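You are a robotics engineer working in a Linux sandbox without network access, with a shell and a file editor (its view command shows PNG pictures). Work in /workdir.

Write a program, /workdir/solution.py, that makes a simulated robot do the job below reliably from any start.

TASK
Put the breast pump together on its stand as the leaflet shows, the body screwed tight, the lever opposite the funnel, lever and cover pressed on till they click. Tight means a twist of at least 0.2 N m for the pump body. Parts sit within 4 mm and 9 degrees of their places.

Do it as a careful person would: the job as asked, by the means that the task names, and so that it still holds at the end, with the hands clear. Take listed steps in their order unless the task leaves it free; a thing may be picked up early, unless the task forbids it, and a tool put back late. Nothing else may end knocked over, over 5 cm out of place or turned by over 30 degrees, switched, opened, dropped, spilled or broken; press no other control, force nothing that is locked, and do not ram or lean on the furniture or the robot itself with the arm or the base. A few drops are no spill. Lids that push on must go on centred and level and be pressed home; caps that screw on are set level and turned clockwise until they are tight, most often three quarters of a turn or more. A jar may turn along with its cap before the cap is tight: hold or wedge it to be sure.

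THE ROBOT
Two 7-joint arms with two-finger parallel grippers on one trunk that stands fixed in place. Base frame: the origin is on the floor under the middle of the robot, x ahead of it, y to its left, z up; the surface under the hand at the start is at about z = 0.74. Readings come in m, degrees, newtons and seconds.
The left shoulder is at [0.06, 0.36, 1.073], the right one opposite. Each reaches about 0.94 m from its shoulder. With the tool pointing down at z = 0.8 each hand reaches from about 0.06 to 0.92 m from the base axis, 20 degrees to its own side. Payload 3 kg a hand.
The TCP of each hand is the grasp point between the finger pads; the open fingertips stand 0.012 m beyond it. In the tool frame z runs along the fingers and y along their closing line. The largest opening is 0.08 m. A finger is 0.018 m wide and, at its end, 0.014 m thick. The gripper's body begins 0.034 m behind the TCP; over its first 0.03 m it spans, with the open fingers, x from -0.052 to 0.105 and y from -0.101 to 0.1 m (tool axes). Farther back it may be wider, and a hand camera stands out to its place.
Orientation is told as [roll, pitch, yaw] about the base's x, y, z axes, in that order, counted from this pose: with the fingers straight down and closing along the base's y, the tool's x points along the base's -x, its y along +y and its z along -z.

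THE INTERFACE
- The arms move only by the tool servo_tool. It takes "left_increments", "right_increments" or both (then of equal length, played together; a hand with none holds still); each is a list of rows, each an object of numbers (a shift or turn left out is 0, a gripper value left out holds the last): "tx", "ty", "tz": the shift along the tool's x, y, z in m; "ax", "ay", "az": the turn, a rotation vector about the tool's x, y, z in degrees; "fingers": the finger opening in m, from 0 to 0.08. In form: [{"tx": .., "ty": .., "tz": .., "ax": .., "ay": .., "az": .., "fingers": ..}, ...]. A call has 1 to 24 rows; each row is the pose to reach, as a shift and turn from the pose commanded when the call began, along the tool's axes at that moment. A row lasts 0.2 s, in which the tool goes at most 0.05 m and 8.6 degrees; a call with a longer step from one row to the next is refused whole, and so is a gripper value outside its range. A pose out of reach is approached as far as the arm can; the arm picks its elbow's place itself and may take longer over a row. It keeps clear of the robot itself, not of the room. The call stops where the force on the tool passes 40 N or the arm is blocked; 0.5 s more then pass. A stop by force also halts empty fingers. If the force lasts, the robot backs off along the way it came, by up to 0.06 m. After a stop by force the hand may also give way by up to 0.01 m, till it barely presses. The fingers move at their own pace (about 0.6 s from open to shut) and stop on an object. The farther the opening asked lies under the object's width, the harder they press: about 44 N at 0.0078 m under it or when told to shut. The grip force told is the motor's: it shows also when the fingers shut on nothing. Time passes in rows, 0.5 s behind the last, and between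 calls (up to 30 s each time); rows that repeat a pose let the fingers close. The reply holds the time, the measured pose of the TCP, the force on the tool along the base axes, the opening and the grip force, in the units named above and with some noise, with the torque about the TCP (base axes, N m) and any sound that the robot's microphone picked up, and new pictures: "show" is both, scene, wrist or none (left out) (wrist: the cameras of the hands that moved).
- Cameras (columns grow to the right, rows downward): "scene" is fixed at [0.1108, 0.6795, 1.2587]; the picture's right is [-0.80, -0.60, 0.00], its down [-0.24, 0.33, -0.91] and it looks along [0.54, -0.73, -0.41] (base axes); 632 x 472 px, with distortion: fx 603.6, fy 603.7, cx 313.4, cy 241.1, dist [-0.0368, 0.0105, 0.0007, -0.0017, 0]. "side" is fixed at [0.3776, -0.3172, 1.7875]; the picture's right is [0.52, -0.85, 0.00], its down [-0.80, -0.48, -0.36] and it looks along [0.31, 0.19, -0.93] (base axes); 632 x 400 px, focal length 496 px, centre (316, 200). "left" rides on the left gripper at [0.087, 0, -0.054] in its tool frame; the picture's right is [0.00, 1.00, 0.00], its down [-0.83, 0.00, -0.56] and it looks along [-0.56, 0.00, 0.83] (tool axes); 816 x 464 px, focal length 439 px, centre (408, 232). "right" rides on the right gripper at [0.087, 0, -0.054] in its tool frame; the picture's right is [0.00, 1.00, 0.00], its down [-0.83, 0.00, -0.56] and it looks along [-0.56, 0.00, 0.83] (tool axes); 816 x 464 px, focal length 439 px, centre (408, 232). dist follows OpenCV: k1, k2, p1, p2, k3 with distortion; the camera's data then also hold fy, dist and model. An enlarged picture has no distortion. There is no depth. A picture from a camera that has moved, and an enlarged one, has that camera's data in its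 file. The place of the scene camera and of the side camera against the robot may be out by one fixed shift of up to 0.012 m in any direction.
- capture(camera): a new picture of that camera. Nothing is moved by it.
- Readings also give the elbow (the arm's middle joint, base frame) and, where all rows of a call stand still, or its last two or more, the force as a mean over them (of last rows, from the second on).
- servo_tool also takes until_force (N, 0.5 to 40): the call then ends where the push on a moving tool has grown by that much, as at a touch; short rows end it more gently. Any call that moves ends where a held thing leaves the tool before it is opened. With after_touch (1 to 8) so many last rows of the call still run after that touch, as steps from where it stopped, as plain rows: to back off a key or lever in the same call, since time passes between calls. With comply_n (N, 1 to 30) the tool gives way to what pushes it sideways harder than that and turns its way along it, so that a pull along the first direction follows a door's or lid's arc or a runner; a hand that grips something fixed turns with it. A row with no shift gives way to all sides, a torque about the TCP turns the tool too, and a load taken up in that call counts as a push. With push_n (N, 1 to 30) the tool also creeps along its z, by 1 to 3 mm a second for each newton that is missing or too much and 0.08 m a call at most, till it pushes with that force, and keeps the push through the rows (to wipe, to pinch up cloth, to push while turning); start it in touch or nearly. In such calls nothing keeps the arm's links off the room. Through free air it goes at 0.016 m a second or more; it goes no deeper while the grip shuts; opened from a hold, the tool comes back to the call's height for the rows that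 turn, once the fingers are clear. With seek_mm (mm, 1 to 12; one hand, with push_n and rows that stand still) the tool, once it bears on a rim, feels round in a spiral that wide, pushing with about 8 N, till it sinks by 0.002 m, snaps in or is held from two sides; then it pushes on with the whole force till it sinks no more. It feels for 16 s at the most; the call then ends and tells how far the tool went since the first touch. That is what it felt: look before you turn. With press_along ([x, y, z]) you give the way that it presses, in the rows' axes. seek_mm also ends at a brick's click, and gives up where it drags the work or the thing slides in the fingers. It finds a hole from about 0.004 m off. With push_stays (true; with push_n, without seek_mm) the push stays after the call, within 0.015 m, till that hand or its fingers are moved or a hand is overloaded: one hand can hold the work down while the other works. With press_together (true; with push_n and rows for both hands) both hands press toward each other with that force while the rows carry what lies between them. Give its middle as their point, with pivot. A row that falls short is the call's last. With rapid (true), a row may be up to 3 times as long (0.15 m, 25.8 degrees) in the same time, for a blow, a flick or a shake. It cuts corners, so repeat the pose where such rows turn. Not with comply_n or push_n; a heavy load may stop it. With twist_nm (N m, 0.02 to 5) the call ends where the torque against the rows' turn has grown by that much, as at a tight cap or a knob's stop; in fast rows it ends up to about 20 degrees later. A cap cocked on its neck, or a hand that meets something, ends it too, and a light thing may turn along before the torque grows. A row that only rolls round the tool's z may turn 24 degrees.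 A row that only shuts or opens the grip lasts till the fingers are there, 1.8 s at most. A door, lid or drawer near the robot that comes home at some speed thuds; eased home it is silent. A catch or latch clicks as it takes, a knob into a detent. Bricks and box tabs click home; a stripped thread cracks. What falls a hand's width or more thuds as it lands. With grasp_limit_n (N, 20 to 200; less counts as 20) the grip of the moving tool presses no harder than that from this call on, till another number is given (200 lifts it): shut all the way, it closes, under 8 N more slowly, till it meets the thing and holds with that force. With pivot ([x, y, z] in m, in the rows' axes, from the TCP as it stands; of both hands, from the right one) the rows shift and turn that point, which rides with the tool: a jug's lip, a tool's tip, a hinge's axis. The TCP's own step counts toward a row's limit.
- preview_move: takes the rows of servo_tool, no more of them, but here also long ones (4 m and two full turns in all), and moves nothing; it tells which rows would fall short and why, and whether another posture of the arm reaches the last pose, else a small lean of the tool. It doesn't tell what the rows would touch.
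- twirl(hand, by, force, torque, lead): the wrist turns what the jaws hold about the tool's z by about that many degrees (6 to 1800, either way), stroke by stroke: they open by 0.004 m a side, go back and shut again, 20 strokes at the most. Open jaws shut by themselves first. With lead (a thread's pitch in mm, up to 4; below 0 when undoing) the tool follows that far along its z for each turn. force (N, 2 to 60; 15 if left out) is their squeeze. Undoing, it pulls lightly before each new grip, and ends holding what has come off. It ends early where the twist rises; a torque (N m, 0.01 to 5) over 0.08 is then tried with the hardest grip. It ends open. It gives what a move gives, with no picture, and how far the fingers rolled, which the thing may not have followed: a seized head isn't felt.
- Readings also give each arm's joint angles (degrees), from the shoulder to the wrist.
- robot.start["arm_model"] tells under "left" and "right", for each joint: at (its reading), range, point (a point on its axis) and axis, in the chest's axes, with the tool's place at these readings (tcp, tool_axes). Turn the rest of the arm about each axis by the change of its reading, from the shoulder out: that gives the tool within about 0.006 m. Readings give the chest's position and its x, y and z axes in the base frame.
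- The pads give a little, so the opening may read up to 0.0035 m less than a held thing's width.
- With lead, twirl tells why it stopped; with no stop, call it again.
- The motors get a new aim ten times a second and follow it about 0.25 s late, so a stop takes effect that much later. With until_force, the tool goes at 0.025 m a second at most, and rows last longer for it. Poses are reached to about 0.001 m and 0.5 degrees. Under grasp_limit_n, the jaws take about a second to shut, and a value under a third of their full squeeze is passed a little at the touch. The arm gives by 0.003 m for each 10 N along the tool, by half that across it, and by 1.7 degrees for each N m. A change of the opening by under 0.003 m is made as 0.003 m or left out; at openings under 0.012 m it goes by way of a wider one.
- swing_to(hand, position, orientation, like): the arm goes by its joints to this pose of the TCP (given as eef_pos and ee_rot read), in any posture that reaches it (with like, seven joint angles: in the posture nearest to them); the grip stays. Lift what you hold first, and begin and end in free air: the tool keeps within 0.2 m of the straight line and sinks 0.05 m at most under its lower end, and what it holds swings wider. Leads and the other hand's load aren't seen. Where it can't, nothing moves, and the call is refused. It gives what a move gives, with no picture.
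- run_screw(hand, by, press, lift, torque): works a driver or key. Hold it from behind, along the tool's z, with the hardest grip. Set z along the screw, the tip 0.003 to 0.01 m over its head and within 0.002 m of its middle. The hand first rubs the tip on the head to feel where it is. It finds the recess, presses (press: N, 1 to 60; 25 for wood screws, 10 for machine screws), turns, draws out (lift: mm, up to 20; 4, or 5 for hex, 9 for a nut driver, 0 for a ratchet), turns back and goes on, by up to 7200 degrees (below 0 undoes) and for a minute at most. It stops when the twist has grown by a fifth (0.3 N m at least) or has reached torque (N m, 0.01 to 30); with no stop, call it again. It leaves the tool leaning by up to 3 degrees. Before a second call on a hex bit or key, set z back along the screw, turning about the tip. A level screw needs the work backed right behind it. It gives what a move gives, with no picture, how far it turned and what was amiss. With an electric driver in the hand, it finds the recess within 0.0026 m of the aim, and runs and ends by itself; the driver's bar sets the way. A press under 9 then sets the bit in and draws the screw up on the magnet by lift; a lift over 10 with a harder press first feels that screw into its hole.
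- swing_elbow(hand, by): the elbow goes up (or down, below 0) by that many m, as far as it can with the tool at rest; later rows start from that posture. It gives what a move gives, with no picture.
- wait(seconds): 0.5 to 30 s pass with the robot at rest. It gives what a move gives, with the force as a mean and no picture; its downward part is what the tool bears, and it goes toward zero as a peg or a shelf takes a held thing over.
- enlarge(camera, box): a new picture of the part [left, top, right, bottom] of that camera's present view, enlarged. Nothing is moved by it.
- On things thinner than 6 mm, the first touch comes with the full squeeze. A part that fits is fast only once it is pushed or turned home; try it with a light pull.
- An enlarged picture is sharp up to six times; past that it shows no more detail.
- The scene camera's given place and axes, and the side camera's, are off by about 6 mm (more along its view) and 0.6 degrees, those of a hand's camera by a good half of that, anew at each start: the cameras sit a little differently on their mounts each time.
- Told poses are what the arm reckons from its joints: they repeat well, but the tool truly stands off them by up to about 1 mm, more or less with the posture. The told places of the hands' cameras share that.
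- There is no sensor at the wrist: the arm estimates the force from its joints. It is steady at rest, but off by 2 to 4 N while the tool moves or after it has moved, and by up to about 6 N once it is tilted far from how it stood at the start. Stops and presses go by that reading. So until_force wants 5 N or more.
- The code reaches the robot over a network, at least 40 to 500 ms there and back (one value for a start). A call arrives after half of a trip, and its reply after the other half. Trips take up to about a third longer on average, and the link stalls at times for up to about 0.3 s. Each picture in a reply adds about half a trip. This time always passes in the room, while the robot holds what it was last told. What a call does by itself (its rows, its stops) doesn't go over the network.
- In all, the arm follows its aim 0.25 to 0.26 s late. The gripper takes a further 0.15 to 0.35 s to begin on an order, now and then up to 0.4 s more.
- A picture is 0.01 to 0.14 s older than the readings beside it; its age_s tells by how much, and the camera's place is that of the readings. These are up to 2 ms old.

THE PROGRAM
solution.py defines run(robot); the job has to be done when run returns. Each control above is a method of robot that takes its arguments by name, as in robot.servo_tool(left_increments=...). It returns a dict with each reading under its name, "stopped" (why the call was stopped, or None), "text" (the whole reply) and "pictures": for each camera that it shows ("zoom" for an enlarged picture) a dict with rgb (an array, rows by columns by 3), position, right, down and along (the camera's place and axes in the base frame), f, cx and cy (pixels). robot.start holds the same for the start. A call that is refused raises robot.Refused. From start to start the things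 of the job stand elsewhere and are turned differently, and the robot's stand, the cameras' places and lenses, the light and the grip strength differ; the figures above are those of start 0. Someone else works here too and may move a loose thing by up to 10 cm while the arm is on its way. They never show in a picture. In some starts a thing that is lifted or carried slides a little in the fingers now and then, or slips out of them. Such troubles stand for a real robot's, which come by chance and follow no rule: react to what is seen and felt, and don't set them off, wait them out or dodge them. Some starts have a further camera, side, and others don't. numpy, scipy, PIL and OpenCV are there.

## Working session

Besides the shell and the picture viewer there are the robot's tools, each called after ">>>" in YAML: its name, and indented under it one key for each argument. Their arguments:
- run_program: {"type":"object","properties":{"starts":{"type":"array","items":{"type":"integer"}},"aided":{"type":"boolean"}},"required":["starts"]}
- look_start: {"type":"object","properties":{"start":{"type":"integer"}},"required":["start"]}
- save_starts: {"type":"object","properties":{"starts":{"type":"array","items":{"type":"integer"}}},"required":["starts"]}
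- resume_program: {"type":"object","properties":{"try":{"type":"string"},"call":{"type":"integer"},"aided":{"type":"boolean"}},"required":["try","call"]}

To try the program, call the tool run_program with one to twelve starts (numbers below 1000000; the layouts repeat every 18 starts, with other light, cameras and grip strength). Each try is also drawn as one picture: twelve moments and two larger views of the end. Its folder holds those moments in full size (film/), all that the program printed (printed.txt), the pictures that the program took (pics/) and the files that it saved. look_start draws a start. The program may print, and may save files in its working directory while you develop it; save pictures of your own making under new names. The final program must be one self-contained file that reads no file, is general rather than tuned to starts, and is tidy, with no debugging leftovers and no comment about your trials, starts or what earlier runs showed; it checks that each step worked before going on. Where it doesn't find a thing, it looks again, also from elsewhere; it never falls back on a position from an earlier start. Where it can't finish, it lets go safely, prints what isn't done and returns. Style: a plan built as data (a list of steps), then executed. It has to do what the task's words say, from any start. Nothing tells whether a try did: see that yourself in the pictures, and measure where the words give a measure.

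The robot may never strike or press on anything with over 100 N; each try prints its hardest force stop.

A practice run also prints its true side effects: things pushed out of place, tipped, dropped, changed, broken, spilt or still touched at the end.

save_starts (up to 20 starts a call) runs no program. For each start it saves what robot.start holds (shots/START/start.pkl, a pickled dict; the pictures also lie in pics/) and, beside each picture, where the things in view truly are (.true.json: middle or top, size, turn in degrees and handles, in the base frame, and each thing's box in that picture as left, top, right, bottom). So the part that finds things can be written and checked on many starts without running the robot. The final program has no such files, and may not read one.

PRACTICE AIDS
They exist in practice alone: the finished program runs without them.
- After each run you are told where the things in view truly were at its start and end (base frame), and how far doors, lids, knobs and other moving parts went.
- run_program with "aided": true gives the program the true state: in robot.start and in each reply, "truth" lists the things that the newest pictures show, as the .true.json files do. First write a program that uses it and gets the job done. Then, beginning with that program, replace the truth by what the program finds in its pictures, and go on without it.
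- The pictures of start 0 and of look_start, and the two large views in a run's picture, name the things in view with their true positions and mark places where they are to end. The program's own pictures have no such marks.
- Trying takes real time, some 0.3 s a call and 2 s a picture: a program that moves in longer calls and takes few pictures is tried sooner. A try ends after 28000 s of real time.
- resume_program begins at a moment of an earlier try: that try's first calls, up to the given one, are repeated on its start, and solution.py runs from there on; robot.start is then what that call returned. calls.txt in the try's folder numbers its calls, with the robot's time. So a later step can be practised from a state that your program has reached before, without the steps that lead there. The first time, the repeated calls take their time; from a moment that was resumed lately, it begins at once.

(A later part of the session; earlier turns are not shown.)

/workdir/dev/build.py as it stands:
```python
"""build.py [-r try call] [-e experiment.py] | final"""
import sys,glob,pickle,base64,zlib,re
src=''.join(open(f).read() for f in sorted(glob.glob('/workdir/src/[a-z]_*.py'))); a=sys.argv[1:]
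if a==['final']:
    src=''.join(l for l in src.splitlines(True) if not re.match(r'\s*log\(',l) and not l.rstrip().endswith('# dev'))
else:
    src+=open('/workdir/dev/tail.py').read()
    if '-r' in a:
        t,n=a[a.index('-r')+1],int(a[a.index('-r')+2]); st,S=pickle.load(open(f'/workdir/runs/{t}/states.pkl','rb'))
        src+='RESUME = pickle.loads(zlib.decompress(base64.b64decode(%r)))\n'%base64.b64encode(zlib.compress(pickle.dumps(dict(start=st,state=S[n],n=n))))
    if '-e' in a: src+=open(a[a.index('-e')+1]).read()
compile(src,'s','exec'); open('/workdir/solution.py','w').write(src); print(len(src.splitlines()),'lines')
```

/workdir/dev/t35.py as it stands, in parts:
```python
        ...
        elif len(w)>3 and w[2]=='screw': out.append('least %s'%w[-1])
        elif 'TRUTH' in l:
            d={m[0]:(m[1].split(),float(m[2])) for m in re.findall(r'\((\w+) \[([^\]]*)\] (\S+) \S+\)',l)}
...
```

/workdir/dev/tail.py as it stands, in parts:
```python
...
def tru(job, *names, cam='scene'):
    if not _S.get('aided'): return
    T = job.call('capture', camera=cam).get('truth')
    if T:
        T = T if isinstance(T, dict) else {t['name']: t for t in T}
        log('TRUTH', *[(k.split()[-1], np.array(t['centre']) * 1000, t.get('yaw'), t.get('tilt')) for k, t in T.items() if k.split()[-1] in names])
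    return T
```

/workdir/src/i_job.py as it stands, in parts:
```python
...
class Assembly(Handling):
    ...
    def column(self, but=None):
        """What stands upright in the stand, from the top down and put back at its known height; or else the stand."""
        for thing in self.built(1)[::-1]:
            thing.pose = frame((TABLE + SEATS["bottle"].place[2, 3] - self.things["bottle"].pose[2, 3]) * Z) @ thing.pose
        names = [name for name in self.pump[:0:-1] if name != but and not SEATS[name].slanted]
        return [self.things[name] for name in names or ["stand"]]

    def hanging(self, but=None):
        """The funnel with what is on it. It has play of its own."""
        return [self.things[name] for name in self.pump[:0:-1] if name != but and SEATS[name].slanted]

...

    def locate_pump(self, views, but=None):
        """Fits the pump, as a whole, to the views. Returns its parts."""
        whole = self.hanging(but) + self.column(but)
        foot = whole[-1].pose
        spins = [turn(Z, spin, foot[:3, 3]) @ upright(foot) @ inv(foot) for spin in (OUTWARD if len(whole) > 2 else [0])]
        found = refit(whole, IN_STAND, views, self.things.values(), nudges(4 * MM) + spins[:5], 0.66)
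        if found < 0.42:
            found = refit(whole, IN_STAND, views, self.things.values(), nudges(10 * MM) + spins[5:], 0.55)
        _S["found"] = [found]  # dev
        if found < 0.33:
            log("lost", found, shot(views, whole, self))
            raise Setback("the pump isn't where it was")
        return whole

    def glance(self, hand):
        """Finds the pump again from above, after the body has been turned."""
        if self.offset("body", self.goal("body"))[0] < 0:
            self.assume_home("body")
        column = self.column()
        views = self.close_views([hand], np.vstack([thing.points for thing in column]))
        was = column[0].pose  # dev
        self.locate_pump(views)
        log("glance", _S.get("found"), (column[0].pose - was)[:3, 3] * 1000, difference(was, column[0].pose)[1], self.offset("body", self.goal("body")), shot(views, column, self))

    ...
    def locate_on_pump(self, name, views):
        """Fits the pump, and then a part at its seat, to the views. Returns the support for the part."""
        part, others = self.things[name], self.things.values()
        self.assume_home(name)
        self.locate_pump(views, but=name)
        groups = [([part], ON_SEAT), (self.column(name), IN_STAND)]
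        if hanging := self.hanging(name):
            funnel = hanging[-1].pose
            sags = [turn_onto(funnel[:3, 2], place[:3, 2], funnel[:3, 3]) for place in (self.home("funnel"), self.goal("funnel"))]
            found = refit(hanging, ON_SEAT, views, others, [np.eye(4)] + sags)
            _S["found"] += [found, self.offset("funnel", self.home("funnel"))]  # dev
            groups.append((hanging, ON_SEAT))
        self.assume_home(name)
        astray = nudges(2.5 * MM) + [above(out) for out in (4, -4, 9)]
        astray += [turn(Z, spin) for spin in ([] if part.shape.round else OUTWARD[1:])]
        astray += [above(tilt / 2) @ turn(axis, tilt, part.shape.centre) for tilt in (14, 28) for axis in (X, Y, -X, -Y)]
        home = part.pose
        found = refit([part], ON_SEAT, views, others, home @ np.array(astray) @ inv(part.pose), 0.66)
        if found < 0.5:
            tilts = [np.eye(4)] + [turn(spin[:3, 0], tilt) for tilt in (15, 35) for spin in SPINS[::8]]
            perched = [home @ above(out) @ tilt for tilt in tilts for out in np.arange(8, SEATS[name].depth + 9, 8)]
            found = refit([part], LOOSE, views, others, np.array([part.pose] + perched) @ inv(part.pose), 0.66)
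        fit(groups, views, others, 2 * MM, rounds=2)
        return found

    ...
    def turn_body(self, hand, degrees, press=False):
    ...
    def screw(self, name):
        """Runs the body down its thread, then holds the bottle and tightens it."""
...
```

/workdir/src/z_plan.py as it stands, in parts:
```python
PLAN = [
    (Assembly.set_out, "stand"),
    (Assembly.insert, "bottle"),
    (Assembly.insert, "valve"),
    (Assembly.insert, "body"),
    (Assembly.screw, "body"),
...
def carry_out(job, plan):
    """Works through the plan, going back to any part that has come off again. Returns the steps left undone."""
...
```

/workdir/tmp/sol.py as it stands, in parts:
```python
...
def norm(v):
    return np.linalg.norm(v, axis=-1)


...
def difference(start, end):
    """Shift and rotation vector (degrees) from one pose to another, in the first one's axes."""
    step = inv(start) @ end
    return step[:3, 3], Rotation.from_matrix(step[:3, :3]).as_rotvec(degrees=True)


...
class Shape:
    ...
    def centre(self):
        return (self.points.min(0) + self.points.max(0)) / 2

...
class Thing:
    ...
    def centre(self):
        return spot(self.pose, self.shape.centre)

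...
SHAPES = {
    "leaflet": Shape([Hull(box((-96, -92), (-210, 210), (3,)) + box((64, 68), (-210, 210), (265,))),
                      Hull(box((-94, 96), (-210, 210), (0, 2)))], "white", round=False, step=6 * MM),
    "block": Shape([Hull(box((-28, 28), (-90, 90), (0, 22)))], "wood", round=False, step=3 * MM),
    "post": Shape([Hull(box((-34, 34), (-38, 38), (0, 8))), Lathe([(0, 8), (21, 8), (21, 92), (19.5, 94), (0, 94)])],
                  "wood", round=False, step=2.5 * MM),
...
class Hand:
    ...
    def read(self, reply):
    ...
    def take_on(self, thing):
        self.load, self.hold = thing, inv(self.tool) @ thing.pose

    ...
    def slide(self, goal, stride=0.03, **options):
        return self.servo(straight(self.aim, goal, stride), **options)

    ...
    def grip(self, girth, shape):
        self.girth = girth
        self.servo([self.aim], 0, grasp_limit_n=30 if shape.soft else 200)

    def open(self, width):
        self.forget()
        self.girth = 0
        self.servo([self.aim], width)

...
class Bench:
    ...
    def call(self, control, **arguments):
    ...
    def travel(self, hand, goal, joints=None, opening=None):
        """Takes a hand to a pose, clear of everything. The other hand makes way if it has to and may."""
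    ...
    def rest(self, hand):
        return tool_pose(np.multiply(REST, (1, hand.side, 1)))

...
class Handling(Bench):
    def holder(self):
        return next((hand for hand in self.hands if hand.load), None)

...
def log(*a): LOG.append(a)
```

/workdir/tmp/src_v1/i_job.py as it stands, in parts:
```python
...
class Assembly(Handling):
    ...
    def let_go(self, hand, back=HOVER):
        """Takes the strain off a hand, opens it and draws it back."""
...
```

View /workdir/tmp/a.png

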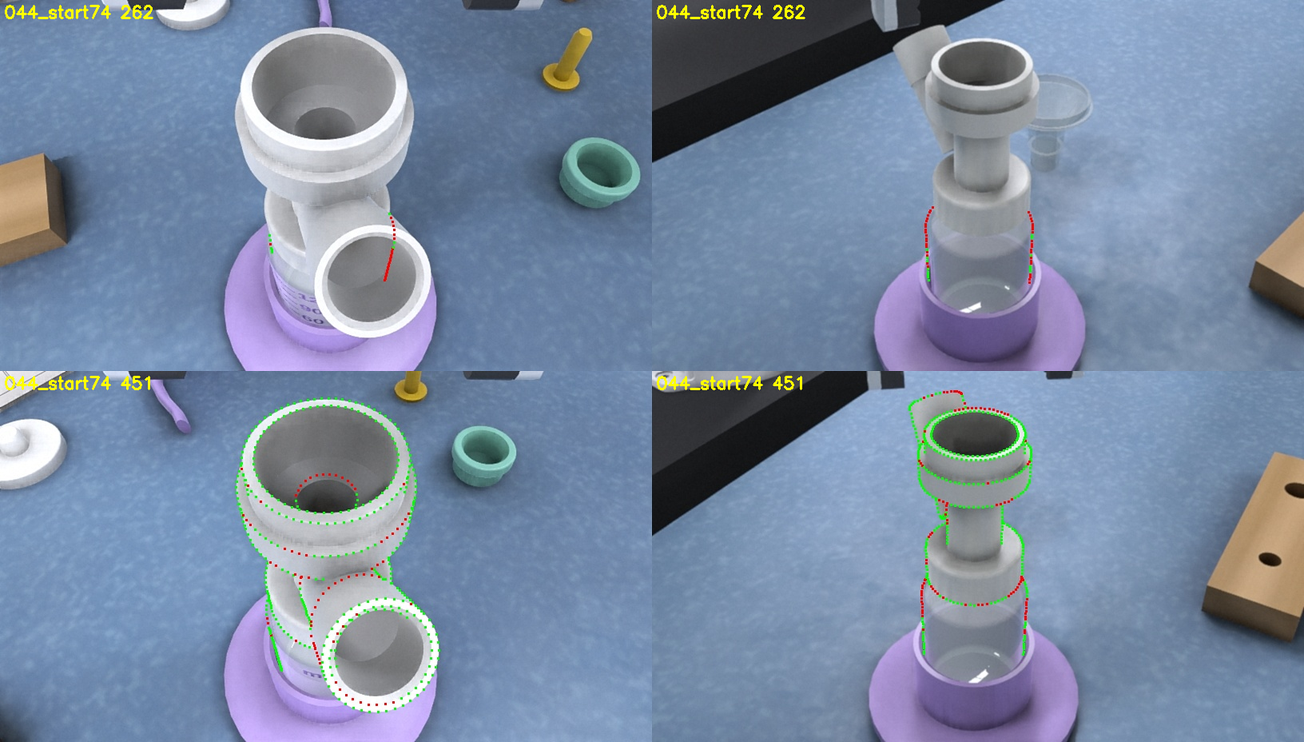

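```bash
cd /workdir && python3 - <<'E'
p='src/i_job.py'; s=open(p).read()
for old,new in [("def locate_pump(self, views, but=None):","def locate_pump(self, views):"),
 ("        whole = self.hanging(but) + self.column(but)\n","        whole = self.hanging() + self.column()\n"),
 ("self.locate_pump(views, but=name)","self.locate_pump(views)")]:
    assert old in s; s=s.replace(old,new)
open(p,'w').write(s)
E
cat > dev/x6.py <<'E'
def EXPERIMENT(robot):
    job = Assembly(robot); print(carry_out(job, PLAN[:4]))
    variant = int(job.things['stem'].centre[0] * 1e5) % 2
    log('variant', variant)
    tighten, stroke = job.tighten, job.stroke
    def reverse(hand, holder):
        holder.open(0.062); hand.slide(hand.tool); unloaded = hand.torque - holder.torque; holder.grip(0.053, SHAPES["bottle"])
        log('REVERSE'); start = hand.aim
        for _ in range(10):
            stroke(hand, -2.5, step=2)
            log("tighten", 0, difference(start, hand.tool)[1][2], (hand.torque - holder.torque - unloaded)[2] / 2, hand.torque[2], holder.torque[2], hand.force, holder.width * 1000)
            tru(job, "body", "bottle")
        log('FORWARD')
    def both(hand, holder):
        start = hand.aim
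        tighten(hand, holder); reverse(hand, holder); holder.open(0.062); hand.slide(start); tighten(hand, holder)
    def slow(hand, degrees, press=False, step=12):
        if not press: return stroke(hand, degrees, press, step)
        r = stroke(hand, degrees, press, step); tru(job, "body", "bottle"); return r
    if variant:
        job.tighten = both; job.screw('body')
    else:
        job.screw('body'); job.stroke = slow; job.tighten = both
        hand = min(job.hands, key=lambda hand: norm(hand.tool[:3, 3] - job.things['body'].centre))
        job.travel(hand.other, job.rest(hand.other)); job.turn_body(hand, 360, press=True); hand.let_go(0.05)
        job.screw('body')
    tru(job, 'body', 'bottle')
E
python3 dev/build.py -e dev/x6.py
sed -i "s/        elif 'TRUTH' in l:/        elif len(w)>2 and w[2] in('REVERSE','FORWARD','variant','SETBACK'): out.append('\\\\n  '+' '.join(w[2:]))\n        elif 'TRUTH' in l:/" dev/t35.py; cat dev/t35.py
```

```text
2255 lines
import re,glob,sys
for f in sorted(glob.glob(f'runs/{sys.argv[1]}_*/log.txt')):
    out=[];last=None
    for l in open(f):
        w=l.split()
        if ' tighten ' in l: last=(w[3],float(w[4]),float(w[5]),w[-1])
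        elif len(w)>3 and w[2]=='stroke': out.append('S%s(%s)'%(w[3],w[9][:-1]))
        elif len(w)>3 and w[2]=='screw': out.append('least %s'%w[-1])
        elif len(w)>2 and w[2] in('REVERSE','FORWARD','variant','SETBACK'): out.append('\n  '+' '.join(w[2:]))
        elif 'TRUTH' in l:
            d={m[0]:(m[1].split(),float(m[2])) for m in re.findall(r'\((\w+) \[([^\]]*)\] (\S+) \S+\)',l)}
            r='%d,z%s'%((d['body'][1]-d['bottle'][1])%360,d['body'][0][2][1:]) if 'body' in d and 'bottle' in d else '?'
            if last: out.append('%.2f/%s/w%s'%(last[2],r,last[3])); last=None
            elif r!='?' and float(d['body'][0][2])>850: out.append('<%s b%d>'%(r,d['bottle'][1]))
    print(f.split('/')[1],' '.join(out)); print()
```

>>> run_program:
  starts: [74,75,77,78,79,80,81,82,83,84,92,93]
  aided: true

```text
start 74: the program ran to its end; ended at 503 s after 348 calls; force stops 0; side effects: none; picture: runs/045_start74/film.png
truly, at the start (base frame, m): pump stand middle [0.492, 0.101, 0.763], turned 111.0 degrees; collecting bottle middle [0.644, 0.15, 0.787], turned 149.0 degrees; pump valve middle [0.728, 0.253, 0.752], turned -12.0 degrees; pump diaphragm middle [0.499, -0.082, 0.752], turned 104.0 degrees; pump stem middle [0.584, -0.123, 0.763], turned -49.0 degrees; pump funnel middle [0.42, 0.238, 0.769], turned 3.0 degrees; funnel cushion middle [0.709, 0.364, 0.762], turned 21.0 degrees; pump body middle [0.504, 0.385, 0.76], turned -93.0 degrees; pump lever middle [0.729, -0.025, 0.761], turned 77.0 degrees; funnel cover middle [0.774, 0.116, 0.752], turned 98.0 degrees; lever post middle [0.69, -0.22, 0.787], turned -90.0 degrees; funnel block middle [0.61, 0.325, 0.751], turned -90.0 degrees
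truly, at the end (base frame, m): pump stand middle [0.492, 0.102, 0.763], turned 111.0 degrees; collecting bottle middle [0.492, 0.102, 0.799], turned -148.0 degrees; pump valve middle [0.492, 0.102, 0.846], turned 1.0 degrees; pump diaphragm middle [0.499, -0.082, 0.752], turned 104.0 degrees; pump stem middle [0.584, -0.123, 0.763], turned -49.0 degrees; pump funnel middle [0.42, 0.238, 0.769], turned 3.0 degrees; funnel cushion middle [0.709, 0.364, 0.762], turned 21.0 degrees; pump body middle [0.474, 0.102, 0.873], turned -2.0 degrees; pump lever middle [0.729, -0.025, 0.761], turned 77.0 degrees; funnel cover middle [0.774, 0.116, 0.752], turned 98.0 degrees; lever post middle [0.69, -0.22, 0.787], turned -90.0 degrees; funnel block middle [0.61, 0.325, 0.751], turned -90.0 degrees; leaflet middle [0.929, 0.176, 0.873], turned -92.0 degrees
Setback: the left hand didn't get hold of a part
[]

start 75: the program ran to its end; ended at 432 s after 324 calls; force stops 0; side effects: none; picture: runs/045_start75/film.png
truly, at the start (base frame, m): pump stand middle [0.714, 0.13, 0.763], turned 4.0 degrees; collecting bottle middle [0.75, -0.027, 0.787], turned 36.0 degrees; pump valve middle [0.548, 0.036, 0.752], turned 42.0 degrees; pump diaphragm middle [0.845, 0.08, 0.752], turned -118.0 degrees; pump stem middle [0.832, -0.061, 0.763], turned 165.0 degrees; pump funnel middle [0.581, 0.276, 0.769], turned 79.0 degrees; funnel cushion middle [0.555, 0.159, 0.762], turned -86.0 degrees; pump body middle [0.784, 0.286, 0.76], turned 146.0 degrees; pump lever middle [0.759, -0.154, 0.761], turned 80.0 degrees; funnel cover middle [0.815, 0.458, 0.752], turned -52.0 degrees; lever post middle [0.747, -0.243, 0.787], turned -85.0 degrees; funnel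 block middle [0.66, 0.325, 0.751], turned -90.0 degrees
truly, at the end (base frame, m): pump stand middle [0.53, -0.129, 0.763], turned -26.0 degrees; collecting bottle middle [0.53, -0.129, 0.799], turned -148.0 degrees; pump valve middle [0.53, -0.129, 0.846], turned -170.0 degrees; pump diaphragm middle [0.845, 0.08, 0.752], turned -118.0 degrees; pump stem middle [0.832, -0.061, 0.763], turned 165.0 degrees; pump funnel middle [0.581, 0.276, 0.769], turned 79.0 degrees; funnel cushion middle [0.555, 0.159, 0.762], turned -86.0 degrees; pump body middle [0.516, -0.141, 0.873], turned 41.0 degrees; pump lever middle [0.759, -0.154, 0.761], turned 80.0 degrees; funnel cover middle [0.815, 0.458, 0.752], turned -52.0 degrees; lever post middle [0.747, -0.243, 0.787], turned -85.0 degrees; funnel block middle [0.66, 0.325, 0.751], turned -90.0 degrees; leaflet middle [1.006, 0.1, 0.873], turned -90.0 degrees
[]

start 77: the program ran to its end; ended at 600 s after 412 calls; force stops 0; side effects: none; picture: runs/045_start77/film.png
truly, at the start (base frame, m): pump stand middle [0.651, 0.118, 0.763], turned -178.0 degrees; collecting bottle middle [0.637, -0.084, 0.787], turned 168.0 degrees; pump valve middle [0.547, -0.072, 0.752], turned 38.0 degrees; pump diaphragm middle [0.768, 0.046, 0.752], turned 73.0 degrees; pump stem middle [0.516, -0.207, 0.763], turned 116.0 degrees; pump funnel middle [0.488, 0.334, 0.769], turned 124.0 degrees; funnel cushion middle [0.768, 0.123, 0.762], turned -79.0 degrees; pump body middle [0.522, 0.122, 0.76], turned 119.0 degrees; pump lever middle [0.809, -0.235, 0.761], turned -42.0 degrees; funnel cover middle [0.667, 0.482, 0.752], turned 62.0 degrees; lever post middle [0.69, -0.22, 0.787], turned -90.0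 degrees; funnel block middle [0.61, 0.325, 0.751], turned -90.0 degrees
truly, at the end (base frame, m): pump stand middle [0.389, -0.018, 0.763], turned 144.0 degrees; collecting bottle middle [0.388, -0.018, 0.799], turned 136.0 degrees; pump valve middle [0.387, -0.018, 0.846], turned -46.0 degrees; pump diaphragm middle [0.768, 0.046, 0.752], turned 73.0 degrees; pump stem middle [0.516, -0.207, 0.763], turned 116.0 degrees; pump funnel middle [0.488, 0.334, 0.769], turned 124.0 degrees; funnel cushion middle [0.768, 0.123, 0.762], turned -79.0 degrees; pump body middle [0.37, -0.016, 0.873], turned -5.0 degrees; pump lever middle [0.809, -0.235, 0.761], turned -42.0 degrees; funnel cover middle [0.667, 0.482, 0.752], turned 62.0 degrees; lever post middle [0.69, -0.22, 0.787], turned -90.0 degrees
[]

start 78: the program ran to its end; ended at 598 s after 407 calls; force stops 0; side effects: none; picture: runs/045_start78/film.png
truly, at the start (base frame, m): pump stand middle [0.729, 0.176, 0.763], turned 59.0 degrees; collecting bottle middle [0.546, 0.054, 0.787], turned -53.0 degrees; pump valve middle [0.552, 0.175, 0.752], turned 171.0 degrees; pump diaphragm middle [0.666, 0.055, 0.752], turned 10.0 degrees; pump stem middle [0.771, 0.004, 0.763], turned -156.0 degrees; pump funnel middle [0.653, 0.539, 0.769], turned 141.0 degrees; funnel cushion middle [0.547, 0.243, 0.762], turned -174.0 degrees; pump body middle [0.709, 0.32, 0.78], turned -76.0 degrees; pump lever middle [0.723, -0.178, 0.76], turned 54.0 degrees; funnel cover middle [0.711, 0.433, 0.752], turned -4.0 degrees; funnel block middle [0.61, 0.375, 0.751], turned -90.0 degrees; lever post middle [0.67, -0.232, 0.787], turned -63.0 degrees
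truly, at the end (base frame, m): pump stand middle [0.497, -0.118, 0.763], turned -2.0 degrees; collecting bottle middle [0.497, -0.118, 0.799], turned 160.0 degrees; pump valve middle [0.497, -0.118, 0.846], turned 17.0 degrees; pump diaphragm middle [0.666, 0.055, 0.752], turned 10.0 degrees; pump stem middle [0.771, 0.004, 0.763], turned -156.0 degrees; pump funnel middle [0.653, 0.539, 0.769], turned 141.0 degrees; funnel cushion middle [0.547, 0.243, 0.762], turned -174.0 degrees; pump body middle [0.489, -0.134, 0.873], turned 64.0 degrees; pump lever middle [0.723, -0.178, 0.76], turned 54.0 degrees; funnel cover middle [0.711, 0.433, 0.752], turned -4.0 degrees; lever post middle [0.67, -0.232, 0.787], turned -63.0 degrees; leaflet middle [0.946, 0.141, 0.873], turned -91.0 degrees
[]

start 79: the program ran to its end; ended at 563 s after 411 calls; force stops 2, the hardest at 40 N; side effects: none; picture: runs/045_start79/film.png
truly, at the start (base frame, m): pump stand middle [0.59, 0.153, 0.763], turned 79.0 degrees; collecting bottle middle [0.454, 0.072, 0.787], turned 113.0 degrees; pump valve middle [0.376, 0.002, 0.752], turned 85.0 degrees; pump diaphragm middle [0.81, 0.036, 0.752], turned 97.0 degrees; pump stem middle [0.549, 0.026, 0.763], turned 58.0 degrees; pump funnel middle [0.58, 0.532, 0.769], turned 71.0 degrees; funnel cushion middle [0.762, 0.284, 0.762], turned -63.0 degrees; pump body middle [0.775, 0.191, 0.76], turned -99.0 degrees; pump lever middle [0.805, -0.165, 0.761], turned 109.0 degrees; funnel cover middle [0.704, 0.427, 0.752], turned 28.0 degrees; lever post middle [0.69, -0.17, 0.787], turned -90.0 degrees; funnel block middle [0.61, 0.375, 0.751], turned -90.0 degrees
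truly, at the end (base frame, m): pump stand middle [0.496, -0.131, 0.763], turned 78.0 degrees; collecting bottle middle [0.497, -0.131, 0.799], turned -55.0 degrees; pump valve middle [0.497, -0.131, 0.846], turned -52.0 degrees; pump diaphragm middle [0.81, 0.036, 0.752], turned 97.0 degrees; pump stem middle [0.549, 0.026, 0.763], turned 58.0 degrees; pump funnel middle [0.58, 0.532, 0.769], turned 71.0 degrees; funnel cushion middle [0.762, 0.284, 0.762], turned -63.0 degrees; pump body middle [0.493, -0.149, 0.873], turned 80.0 degrees; pump lever middle [0.805, -0.165, 0.761], turned 109.0 degrees; funnel cover middle [0.704, 0.427, 0.752], turned 28.0 degrees; lever post middle [0.69, -0.17, 0.787], turned -90.0 degrees; leaflet middle [0.963, 0.132, 0.873], turned -91.0 degrees
[]

start 80: the program ran to its end; ended at 1061 s after 624 calls; force stops 0; side effects: none; picture: runs/045_start80/film.png
truly, at the start (base frame, m): pump stand middle [0.485, 0.046, 0.763], turned -122.0 degrees; collecting bottle middle [0.752, 0.029, 0.787], turned 60.0 degrees; pump valve middle [0.599, -0.154, 0.752], turned 116.0 degrees; pump diaphragm middle [0.659, -0.064, 0.752], turned 172.0 degrees; pump stem middle [0.798, -0.094, 0.763], turned 21.0 degrees; pump funnel middle [0.465, 0.242, 0.769], turned -68.0 degrees; funnel cushion middle [0.768, 0.406, 0.762], turned -160.0 degrees; pump body middle [0.741, 0.282, 0.76], turned 96.0 degrees; pump lever middle [0.754, -0.304, 0.761], turned 155.0 degrees; funnel cover middle [0.644, 0.135, 0.752], turned 179.0 degrees; funnel block middle [0.61, 0.325, 0.751], turned -90.0 degrees; lever post middle [0.69, -0.22, 0.787], turned -90.0 degrees
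truly, at the end (base frame, m): pump stand middle [0.485, 0.046, 0.763], turned -123.0 degrees; collecting bottle middle [0.485, 0.046, 0.799], turned 112.0 degrees; pump valve middle [0.485, 0.046, 0.846], turned 151.0 degrees; pump diaphragm middle [0.659, -0.064, 0.752], turned 172.0 degrees; pump stem middle [0.798, -0.094, 0.763], turned 21.0 degrees; pump funnel middle [0.465, 0.242, 0.769], turned -68.0 degrees; funnel cushion middle [0.768, 0.406, 0.762], turned -160.0 degrees; pump body middle [0.475, 0.061, 0.873], turned -56.0 degrees; pump lever middle [0.754, -0.304, 0.761], turned 155.0 degrees; funnel cover middle [0.644, 0.135, 0.752], turned 179.0 degrees; lever post middle [0.69, -0.22, 0.787], turned -90.0 degrees; funnel block middle [0.61, 0.325, 0.751], turned -90.0 degrees
Setback: the left hand didn't get hold of a part
Setback: the bottle has slipped out of the fingers
Setback: the left arm was stopped: out of reach
Setback: the valve has slipped out of the fingers
Setback: the body has slipped out of the fingers
[]

start 81: the program ran to its end; ended at 584 s after 441 calls; force stops 0; side effects: none; picture: runs/045_start81/film.png
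truly, at the start (base frame, m): pump stand middle [0.732, -0.067, 0.763], turned 179.0 degrees; collecting bottle middle [0.884, -0.283, 0.787], turned -29.0 degrees; pump valve middle [0.668, 0.1, 0.752], turned 164.0 degrees; pump diaphragm middle [0.585, 0.185, 0.752], turned -40.0 degrees; pump stem middle [0.608, 0.024, 0.763], turned -20.0 degrees; pump funnel middle [0.791, 0.318, 0.769], turned 30.0 degrees; funnel cushion middle [0.478, 0.167, 0.762], turned 96.0 degrees; pump body middle [0.938, 0.34, 0.76], turned 163.0 degrees; pump lever middle [0.588, -0.198, 0.761], turned 110.0 degrees; funnel cover middle [0.745, 0.159, 0.752], turned 175.0 degrees; funnel block middle [0.66, 0.325, 0.751], turned -90.0 degrees; lever post middle [0.74, -0.22, 0.787], turned -90.0 degrees
truly, at the end (base frame, m): pump stand middle [0.449, -0.017, 0.763], turned -144.0 degrees; collecting bottle middle [0.449, -0.017, 0.799], turned -23.0 degrees; pump valve middle [0.45, -0.017, 0.846], turned 52.0 degrees; pump diaphragm middle [0.585, 0.185, 0.752], turned -40.0 degrees; pump stem middle [0.608, 0.024, 0.763], turned -20.0 degrees; pump funnel middle [0.791, 0.318, 0.769], turned 30.0 degrees; funnel cushion middle [0.478, 0.167, 0.762], turned 96.0 degrees; pump body middle [0.431, -0.019, 0.873], turned 4.0 degrees; pump lever middle [0.588, -0.198, 0.761], turned 110.0 degrees; funnel cover middle [0.745, 0.159, 0.752], turned 175.0 degrees; lever post middle [0.74, -0.22, 0.787], turned -90.0 degrees; funnel block middle [0.66, 0.325, 0.751], turned -90.0 degrees
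[]

start 82: the program ran to its end; ended at 707 s after 493 calls; force stops 0; side effects: none; picture: runs/045_start82/film.png
truly, at the start (base frame, m): pump stand middle [0.601, 0.091, 0.763], turned -91.0 degrees; collecting bottle middle [0.5, -0.166, 0.787], turned -172.0 degrees; pump valve middle [0.516, -0.043, 0.752], turned 58.0 degrees; pump diaphragm middle [0.615, -0.066, 0.752], turned -117.0 degrees; pump stem middle [0.638, -0.225, 0.763], turned 29.0 degrees; pump funnel middle [0.751, 0.355, 0.769], turned 90.0 degrees; funnel cushion middle [0.762, 0.271, 0.762], turned -154.0 degrees; pump body middle [0.764, 0.087, 0.76], turned -154.0 degrees; pump lever middle [0.721, -0.213, 0.76], turned -167.0 degrees; funnel cover middle [0.417, 0.173, 0.752], turned 3.0 degrees; funnel block middle [0.61, 0.275, 0.751], turned -90.0 degrees; lever post middle [0.747, -0.283, 0.787], turned -61.0 degrees
truly, at the end (base frame, m): pump stand middle [0.587, 0.067, 0.763], turned -91.0 degrees; collecting bottle middle [0.587, 0.068, 0.799], turned 39.0 degrees; pump valve middle [0.587, 0.068, 0.846], turned -101.0 degrees; pump diaphragm middle [0.615, -0.066, 0.752], turned -117.0 degrees; pump stem middle [0.638, -0.225, 0.763], turned 29.0 degrees; pump funnel middle [0.751, 0.355, 0.769], turned 90.0 degrees; funnel cushion middle [0.762, 0.271, 0.762], turned -154.0 degrees; pump body middle [0.585, 0.05, 0.873], turned 81.0 degrees; pump lever middle [0.721, -0.213, 0.76], turned -167.0 degrees; funnel cover middle [0.417, 0.173, 0.752], turned 3.0 degrees; funnel block middle [0.61, 0.275, 0.751], turned -90.0 degrees; leaflet middle [0.949, 0.049, 0.873], turned -92.0 degrees; lever post middle [0.747, -0.283, 0.787],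 turned -61.0 degrees
Setback: the body has slipped out of the fingers
[]

start 83: the program ran to its end; ended at 792 s after 435 calls; force stops 0; side effects: none; picture: runs/045_start83/film.png
truly, at the start (base frame, m): pump stand middle [0.738, 0.094, 0.763], turned 86.0 degrees; collecting bottle middle [0.733, -0.019, 0.787], turned 59.0 degrees; pump valve middle [0.571, 0.258, 0.752], turned -47.0 degrees; pump diaphragm middle [0.465, -0.04, 0.752], turned -20.0 degrees; pump stem middle [0.663, -0.253, 0.763], turned -74.0 degrees; pump funnel middle [0.751, 0.252, 0.769], turned -34.0 degrees; funnel cushion middle [0.565, -0.048, 0.762], turned 46.0 degrees; pump body middle [0.899, 0.395, 0.76], turned 115.0 degrees; pump lever middle [0.853, -0.254, 0.761], turned -42.0 degrees; funnel cover middle [0.707, 0.495, 0.752], turned 141.0 degrees; funnel block middle [0.66, 0.325, 0.751], turned -90.0 degrees; lever post middle [0.74, -0.22, 0.787], turned -90.0 degrees
truly, at the end (base frame, m): pump stand middle [0.521, 0.111, 0.763], turned 55.0 degrees; collecting bottle middle [0.521, 0.11, 0.799], turned -160.0 degrees; pump valve middle [0.521, 0.11, 0.846], turned 71.0 degrees; pump diaphragm middle [0.465, -0.04, 0.752], turned -20.0 degrees; pump stem middle [0.663, -0.253, 0.763], turned -74.0 degrees; pump funnel middle [0.751, 0.252, 0.769], turned -34.0 degrees; funnel cushion middle [0.565, -0.048, 0.762], turned 46.0 degrees; pump body middle [0.503, 0.113, 0.873], turned -10.0 degrees; pump lever middle [0.853, -0.254, 0.761], turned -42.0 degrees; funnel cover middle [0.707, 0.495, 0.752], turned 141.0 degrees; funnel block middle [0.66, 0.325, 0.751], turned -90.0 degrees; lever post middle [0.74, -0.22, 0.787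], turned -90.0 degrees; leaflet middle [0.99, 0.078, 0.873], turned -94.0 degrees
[]

start 84: the program ran to its end; ended at 691 s after 505 calls; force stops 0; side effects: none; picture: runs/045_start84/film.png
truly, at the start (base frame, m): pump stand middle [0.681, 0.136, 0.763], turned 168.0 degrees; collecting bottle middle [0.686, -0.02, 0.787], turned -150.0 degrees; pump valve middle [0.697, 0.303, 0.752], turned -52.0 degrees; pump diaphragm middle [0.53, -0.052, 0.752], turned 70.0 degrees; pump stem middle [0.607, -0.216, 0.763], turned 88.0 degrees; pump funnel middle [0.442, 0.347, 0.769], turned -131.0 degrees; funnel cushion middle [0.769, 0.279, 0.762], turned 113.0 degrees; pump body middle [0.488, 0.041, 0.76], turned 9.0 degrees; pump lever middle [0.845, -0.143, 0.761], turned 178.0 degrees; funnel cover middle [0.621, 0.495, 0.752], turned 61.0 degrees; lever post middle [0.69, -0.22, 0.787], turned -90.0 degrees; funnel block middle [0.61, 0.325, 0.751], turned -90.0 degrees
truly, at the end (base frame, m): pump stand middle [0.621, 0.089, 0.763], turned 168.0 degrees; collecting bottle middle [0.621, 0.089, 0.799], turned -117.0 degrees; pump valve middle [0.621, 0.089, 0.846], turned -63.0 degrees; pump diaphragm middle [0.53, -0.052, 0.752], turned 70.0 degrees; pump stem middle [0.607, -0.216, 0.763], turned 88.0 degrees; pump funnel middle [0.442, 0.347, 0.769], turned -131.0 degrees; funnel cushion middle [0.769, 0.279, 0.762], turned 113.0 degrees; pump body middle [0.623, 0.071, 0.873], turned 98.0 degrees; pump lever middle [0.845, -0.143, 0.761], turned 178.0 degrees; funnel cover middle [0.621, 0.495, 0.752], turned 61.0 degrees; funnel block middle [0.61, 0.325, 0.751], turned -90.0 degrees; leaflet middle [0.959,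 0.164, 0.873], turned -92.0 degrees; lever post middle [0.69, -0.22, 0.787], turned -90.0 degrees
Setback: the stand has slipped out of the fingers
[]

start 92: the program ran to its end; ended at 741 s after 440 calls; force stops 0; side effects: none; picture: runs/045_start92/film.png
truly, at the start (base frame, m): pump stand middle [0.492, 0.101, 0.763], turned 111.0 degrees; collecting bottle middle [0.644, 0.15, 0.787], turned 149.0 degrees; pump valve middle [0.728, 0.253, 0.752], turned -12.0 degrees; pump diaphragm middle [0.499, -0.082, 0.752], turned 104.0 degrees; pump stem middle [0.584, -0.123, 0.763], turned -49.0 degrees; pump funnel middle [0.42, 0.238, 0.769], turned 3.0 degrees; funnel cushion middle [0.709, 0.364, 0.762], turned 21.0 degrees; pump body middle [0.504, 0.385, 0.76], turned -93.0 degrees; pump lever middle [0.729, -0.025, 0.761], turned 77.0 degrees; funnel cover middle [0.774, 0.116, 0.752], turned 98.0 degrees; funnel block middle [0.61, 0.325, 0.751], turned -90.0 degrees; lever post middle [0.69, -0.22, 0.787], turned -90.0 degrees
truly, at the end (base frame, m): pump stand middle [0.489, 0.102, 0.763], turned 111.0 degrees; collecting bottle middle [0.489, 0.103, 0.799], turned -121.0 degrees; pump valve middle [0.489, 0.103, 0.846], turned 50.0 degrees; pump diaphragm middle [0.499, -0.082, 0.752], turned 104.0 degrees; pump stem middle [0.584, -0.123, 0.763], turned -49.0 degrees; pump funnel middle [0.42, 0.238, 0.769], turned 3.0 degrees; funnel cushion middle [0.709, 0.364, 0.762], turned 21.0 degrees; pump body middle [0.472, 0.109, 0.873], turned -21.0 degrees; pump lever middle [0.729, -0.025, 0.761], turned 77.0 degrees; funnel cover middle [0.774, 0.116, 0.752], turned 98.0 degrees; funnel block middle [0.61,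 0.325, 0.751], turned -90.0 degrees; lever post middle [0.69, -0.22, 0.787], turned -90.0 degrees; leaflet middle [0.929, 0.176, 0.873], turned -92.0 degrees
Setback: the bottle has slipped out of the fingers
[]

start 93: the program ran to its end; ended at 528 s after 322 calls; force stops 0; side effects: none; picture: runs/045_start93/film.png
truly, at the start (base frame, m): pump stand middle [0.714, 0.13, 0.763], turned 4.0 degrees; collecting bottle middle [0.75, -0.027, 0.787], turned 36.0 degrees; pump valve middle [0.548, 0.036, 0.752], turned 42.0 degrees; pump diaphragm middle [0.845, 0.08, 0.752], turned -118.0 degrees; pump stem middle [0.832, -0.061, 0.763], turned 165.0 degrees; pump funnel middle [0.581, 0.276, 0.769], turned 79.0 degrees; funnel cushion middle [0.555, 0.159, 0.762], turned -86.0 degrees; pump body middle [0.784, 0.286, 0.76], turned 146.0 degrees; pump lever middle [0.759, -0.154, 0.761], turned 80.0 degrees; funnel cover middle [0.815, 0.458, 0.752], turned -52.0 degrees; lever post middle [0.747, -0.243, 0.787], turned -85.0 degrees; funnel block middle [0.66, 0.325, 0.751], turned -90.0 degrees
truly, at the end (base frame, m): pump stand middle [0.525, -0.134, 0.763], turned -27.0 degrees; collecting bottle middle [0.526, -0.134, 0.799], turned -156.0 degrees; pump valve middle [0.526, -0.134, 0.846], turned 174.0 degrees; pump diaphragm middle [0.845, 0.08, 0.752], turned -118.0 degrees; pump stem middle [0.832, -0.061, 0.763], turned 165.0 degrees; pump funnel middle [0.581, 0.276, 0.769], turned 79.0 degrees; funnel cushion middle [0.555, 0.159, 0.762], turned -86.0 degrees; pump body middle [0.514, -0.148, 0.873], turned 50.0 degrees; pump lever middle [0.759, -0.154, 0.761], turned 80.0 degrees; funnel cover middle [0.815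, 0.458, 0.752], turned -52.0 degrees; lever post middle [0.747, -0.243, 0.787], turned -85.0 degrees; funnel block middle [0.66, 0.325, 0.751], turned -90.0 degrees
[]
```

```bash
cd /workdir; python3 dev/t35.py 045 | sed -E 's#,z[0-9]+/w[0-9.]+##g'; grep -h "heard" runs/045*/log.txt | cut -c1-200
```

```text
045_start74 
  SETBACK the left hand didn't get hold of a part <162,z79 b161> 
  variant 1 least 630 S199(0.08) S182(0.05) S178(0.09) S124(0.02) -0.03/225 -0.06/217 -0.09/210 -0.06/202 -0.01/195 -0.05/187 -0.03/180 -0.02/172 -0.07/165 0.10/158 0.36/154 0.84/149 0.55/149 0.94/148 0.93/146 
  REVERSE -0.61/146 -0.24/146 -0.33/146 -0.41/146 -0.34/147 -0.64/146 -0.85/148 -0.78/150 -0.47/153 -0.27/157 
  FORWARD 0.69/152 1.17/148 0.95/146 <146,z73 b-148> <146,z73 b-148>

045_start75 <241,z79 b29> 
  variant 1 least 644 S177(0.06) S181(0.01) S180(0.19) S179(0.01) S180(0.1) S3.66(0.05) 0.07/230 0.64/229 0.81/228 1.08/226 
  REVERSE -0.61/226 -0.69/227 -0.68/226 -0.57/227 -0.77/228 -0.84/229 -0.66/231 -0.46/234 -0.11/239 -0.35/241 
  FORWARD 0.05/234 0.06/226 0.17/219 0.03/211 -0.04/204 0.08/196 0.23/189 0.83/189 1.00/189 0.83/189 <189,z73 b-148> <189,z73 b-148>

045_start77 <289,z79 b-169> 
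  variant 0 least 603 S194(-0.06) S182(-0.07) S178(-0.12) S183(-0.27) S89.2(-0.14) 0.36/283 0.24/278 0.24/272 0.86/267 0.28/267 1.04/266 1.04/266 0.86/266 <266,z73 b77> <216,z72 b-109> S236(-0.2) <216,z72 b127> S124(-0.11) least 0 <215,z72 b-109> S236(-0.25) <215,z72 b160> S91.2(-0.07) 1.02/215 0.84/215 1.00/216 
  REVERSE -0.67/216 -0.85/216 -1.14/217 -1.34/216 -1.32/217 -1.23/217 -1.19/217 -1.05/218 -1.03/218 -0.95/218 
  FORWARD 0.52/219 0.91/219 1.03/219 <219,z73 b136> <219,z73 b136>

045_start78 <337,z79 b-67> 
  variant 0 least 614 S172(0.19) S183(0.07) S181(0.04) S181(-0.03) S181(0.01) 0.73/310 0.07/309 0.73/309 0.65/309 0.54/308 <309,z73 b107> <281,z72 b-6> S141(0.07) <262,z72 b-167> S180(0.1) <261,z72 b155> S38.7(0.09) least 0 <262,z72 b12> S143(0.13) <262,z72 b-168> S180(0.11) <262,z72 b174> S18(0.09) 0.85/262 0.75/261 0.92/261 
  REVERSE -0.43/261 -0.26/262 -0.34/262 -0.65/262 -0.78/263 -0.77/263 -0.86/263 -1.06/263 -1.11/264 -1.02/264 
  FORWARD 0.36/264 0.94/264 1.10/264 <264,z73 b160> <264,z73 b160>

045_start79 <202,z79 b83> 
  variant 0 least 635 S190(0.24) S182(0.21) S181(0.28) S181(0.01) S179(0.16) 0.42/193 0.45/191 0.71/191 <190,z73 b-117> <154,z72 b118> S162(-0.01) <138,z72 b-44> S178(0.15) <137,z72 b-64> S20.2(0.48) least 0 <134,z72 b139> S161(0.29) <132,z72 b-39> S180(0.4) 0.89/132 0.86/132 0.36/133 
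  REVERSE -0.61/132 -0.85/133 -1.10/133 -0.99/134 -1.06/134 -1.22/133 -1.18/134 -1.16/134 -0.96/134 -0.96/135 
  FORWARD 0.51/135 1.03/135 0.64/135 <135,z73 b-55> <135,z73 b-55>

045_start80 
  SETBACK the left hand didn't get hold of a part 
  SETBACK the bottle has slipped out of the fingers 
  SETBACK the left arm was stopped: out of reach 
  SETBACK the valve has slipped out of the fingers 
  SETBACK the body has slipped out of the fingers <218,z79 b80> 
  variant 1 least 538 S178(-0.29) S181(-0.03) S180(-0.02) S164(-0.28) 0.01/266 -0.03/258 -0.07/251 -0.07/243 -0.09/235 -0.01/228 0.05/221 0.27/214 0.70/208 0.29/199 0.67/196 0.96/196 0.65/188 0.45/185 
  REVERSE -0.56/185 -0.58/185 -0.91/186 -1.18/187 -1.05/187 -1.04/188 -0.95/188 -0.94/189 -0.84/189 -0.40/192 
  FORWARD 0.69/193 0.54/192 0.81/192 <192,z73 b112> <192,z73 b112>

045_start81 <97,z79 b83> 
  variant 0 least 675 S248(0.02) S180(-0.09) S180(-0.03) S180(-0.09) S96.2(-0.18) 0.04/226 0.09/218 0.06/211 0.10/203 0.07/196 0.14/189 0.09/181 0.04/173 0.12/166 0.06/158 0.06/151 0.09/146 0.04/140 0.01/132 -0.05/125 -0.04/117 0.12/110 0.07/102 0.23/96 0.70/91 0.03/82 0.28/75 0.96/75 0.40/74 1.19/74 1.42/73 1.11/73 <74,z73 b-54> <25,z72 b86> S268(-0.13) <26,z72 b-6> S91.8(-0.02) least 0 <26,z73 b-11> S4.61(-0.07) 0.74/25 0.87/25 0.94/26 
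  REVERSE -0.70/25 -0.44/26 -0.43/26 -0.41/26 -0.58/26 -0.68/26 -0.97/27 -1.17/27 -1.13/27 -1.36/27 
  FORWARD 0.62/27 1.01/28 1.11/28 <27,z73 b-23> <27,z73 b-23>

045_start82 
  SETBACK the body has slipped out of the fingers <115,z79 b-153> 
  variant 0 least 614 S215(0.12) S181(-0.06) S180(0.04) S180(-0.02) S181(0.14) S16.1(-0.05) 0.32/105 0.81/104 0.90/103 0.45/96 <96,z73 b-27> <69,z72 b-145> S144(0.06) <64,z72 b43> S178(-0.03) <63,z72 b5> S38.1(-0.03) least 0 <55,z72 b-131> S144(-0.02) <40,z72 b67> S177(0.04) <40,z72 b51> S17.1(-0.02) 0.42/40 0.15/40 0.83/40 0.62/40 0.98/40 
  REVERSE -0.47/40 -0.15/40 -0.28/40 -0.42/40 -0.56/40 -0.78/40 -0.91/41 -0.98/41 -1.08/42 -0.76/41 
  FORWARD 0.94/42 0.55/42 0.41/42 <42,z73 b39> <42,z73 b39>

045_start83 <219,z79 b81> 
  variant 0 least 637 S175(-0.09) S179(0.09) S179(-0.11) S127(0.07) -0.08/339 -0.02/331 -0.03/324 -0.07/316 0.01/309 -0.07/301 0.05/293 0.04/286 -0.07/278 -0.06/271 0.04/264 -0.10/256 0.01/250 0.06/242 0.09/235 0.14/227 0.23/220 0.48/216 0.70/214 1.07/211 <210,z73 b90> <149,z72 b-23> S174(0.05) <149,z72 b159> S178(-0.1) <148,z73 b151> S8.4(-0.05) least 0 <148,z72 b-21> S172(-0.12) <148,z72 b-148> S127(0.03) 0.79/148 0.75/148 0.65/148 
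  REVERSE -0.68/148 -0.43/149 -0.21/149 -0.15/149 -0.17/149 -0.16/149 -0.54/149 -0.82/149 -0.67/149 -0.92/150 
  FORWARD 0.49/150 0.94/150 0.78/150 <150,z73 b-160> <150,z73 b-160>

045_start84 
  SETBACK the stand has slipped out of the fingers <286,z79 b-143> 
  variant 0 least 564 S215(0.09) S181(0.04) S180(0.06) S180(0.03) 0.00/109 -0.01/102 0.07/94 0.01/87 -0.06/79 -0.01/72 -0.07/65 -0.01/57 -0.03/50 -0.01/42 -0.05/34 0.00/27 0.01/21 0.07/13 0.12/5 0.13/358 0.11/350 0.15/343 0.07/335 0.09/328 0.12/321 0.10/313 0.11/305 0.13/298 0.01/290 0.38/284 0.97/278 0.52/277 <277,z73 b168> <272,z73 b14> S160(0.02) <233,z72 b-126> S179(-0.02) <233,z72 b-147> S21.4(0.02) least 0 <220,z72 b65> S160(-0.02) <214,z72 b-107> S178(0.09) 0.94/214 0.82/214 0.60/214 
  REVERSE -0.58/215 -0.73/215 -0.72/215 -0.57/215 0.05/216 0.01/215 0.12/216 -0.10/215 -0.52/216 -0.87/216 
  FORWARD 0.94/216 0.70/216 0.67/216 <215,z73 b-117> <215,z73 b-117>

045_start92 
  SETBACK the bottle has slipped out of the fingers <177,z79 b139> 
  variant 0 least 711 S192(0.03) S181(0.14) S178(0.1) S182(0.05) S179(0.11) S124(0.13) 0.33/168 0.64/164 0.80/161 0.88/159 <159,z73 b175> <126,z72 b-2> S210(0.02) <108,z72 b-134> S150(0.15) least 0 <98,z72 b27> S208(0.13) <98,z72 b-98> S125(0.12) 0.22/98 0.43/98 0.86/98 0.96/98 
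  REVERSE -0.59/98 -0.35/98 -0.49/98 -0.66/98 -0.69/99 -0.88/98 -0.99/99 -1.11/99 -1.23/99 -1.09/100 
  FORWARD 0.44/100 0.42/100 0.79/100 <100,z73 b-121> <100,z73 b-121>

045_start93 <227,z79 b43> 
  variant 1 least 665 S177(-0.06) S181(-0.05) S180(-0.13) S180(-0.05) S180(0) 0.97/214 0.34/214 0.81/214 0.50/213 0.93/212 
  REVERSE -0.52/212 -0.30/213 -0.38/212 -0.47/213 -0.65/213 -0.62/214 -0.72/214 -0.71/216 -0.49/219 0.00/223 
  FORWARD 0.61/219 0.28/217 0.70/215 0.00/209 0.84/209 1.10/208 1.18/207 <206,z73 b-156> <206,z73 b-156>
```

```bash
cd /workdir && grep -h "TRUTH.*valve" runs/045_start7[5789]/log.txt; cat > dev/x6.py <<'E'
def EXPERIMENT(robot):
    job = Assembly(robot); print(carry_out(job, PLAN[:4]))
    tighten, stroke = job.tighten, job.stroke
    def probe(hand, holder, unloaded, press=False):
        start = hand.aim
        for k in range(3):
            stroke(hand, 7.5, press and not k, step=4)
            log("tighten", 0, difference(start, hand.tool)[1][2], (hand.torque - holder.torque - unloaded)[2] / 2, hand.torque[2], holder.torque[2], hand.force, holder.width * 1000)
            tru(job, "body", "bottle", "valve")
    def back(hand, holder, start):
        holder.open(0.062); hand.slide(start); unloaded = hand.torque - holder.torque; return unloaded
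    def both(hand, holder):
        start = hand.aim; body = hand.load
        tighten(hand, holder)
        log('variant', 'wait'); u = back(hand, holder, start); job.call('wait', seconds=30); holder.grip(0.053, SHAPES["bottle"]); probe(hand, holder, u)
        log('variant', 'hand opens'); u = back(hand, holder, start); holder.grip(0.053, SHAPES["bottle"]); hand.open(0.062); job.call('wait', seconds=2); hand.grip(0.05, body.shape); hand.take_on(body); probe(hand, holder, u)
        log('variant', 'both open'); u = back(hand, holder, start); hand.open(0.062); job.call('wait', seconds=2); hand.grip(0.05, body.shape); hand.take_on(body); holder.grip(0.053, SHAPES["bottle"]); probe(hand, holder, u)
        log('variant', 'press'); u = back(hand, holder, start); holder.grip(0.053, SHAPES["bottle"]); probe(hand, holder, u, True)
        log('variant', 'rest'); back(hand, holder, start); tighten(hand, holder)
    job.tighten = both; job.screw('body')
    tru(job, 'body', 'bottle', 'valve')
E
python3 dev/build.py -e dev/x6.py
```

```text
#131 174s TRUTH (bottle [530 -130 799] 29 0) (valve [530 -131 846] 13 0) (body [784 286 760] 146 89)
#130 184s TRUTH (bottle [391 -20 799] -169 0) (valve [391 -21 846] 8 0) (body [522 122 760] 119 89)
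#128 179s TRUTH (bottle [501 -120 799] -67 0) (valve [501 -119 846] 149 0) (body [709 320 780] -76 0)
#133 173s TRUTH (bottle [500 -131 799] 83 0) (valve [501 -131 846] 86 0) (body [775 191 760] -99 89)
2249 lines
```

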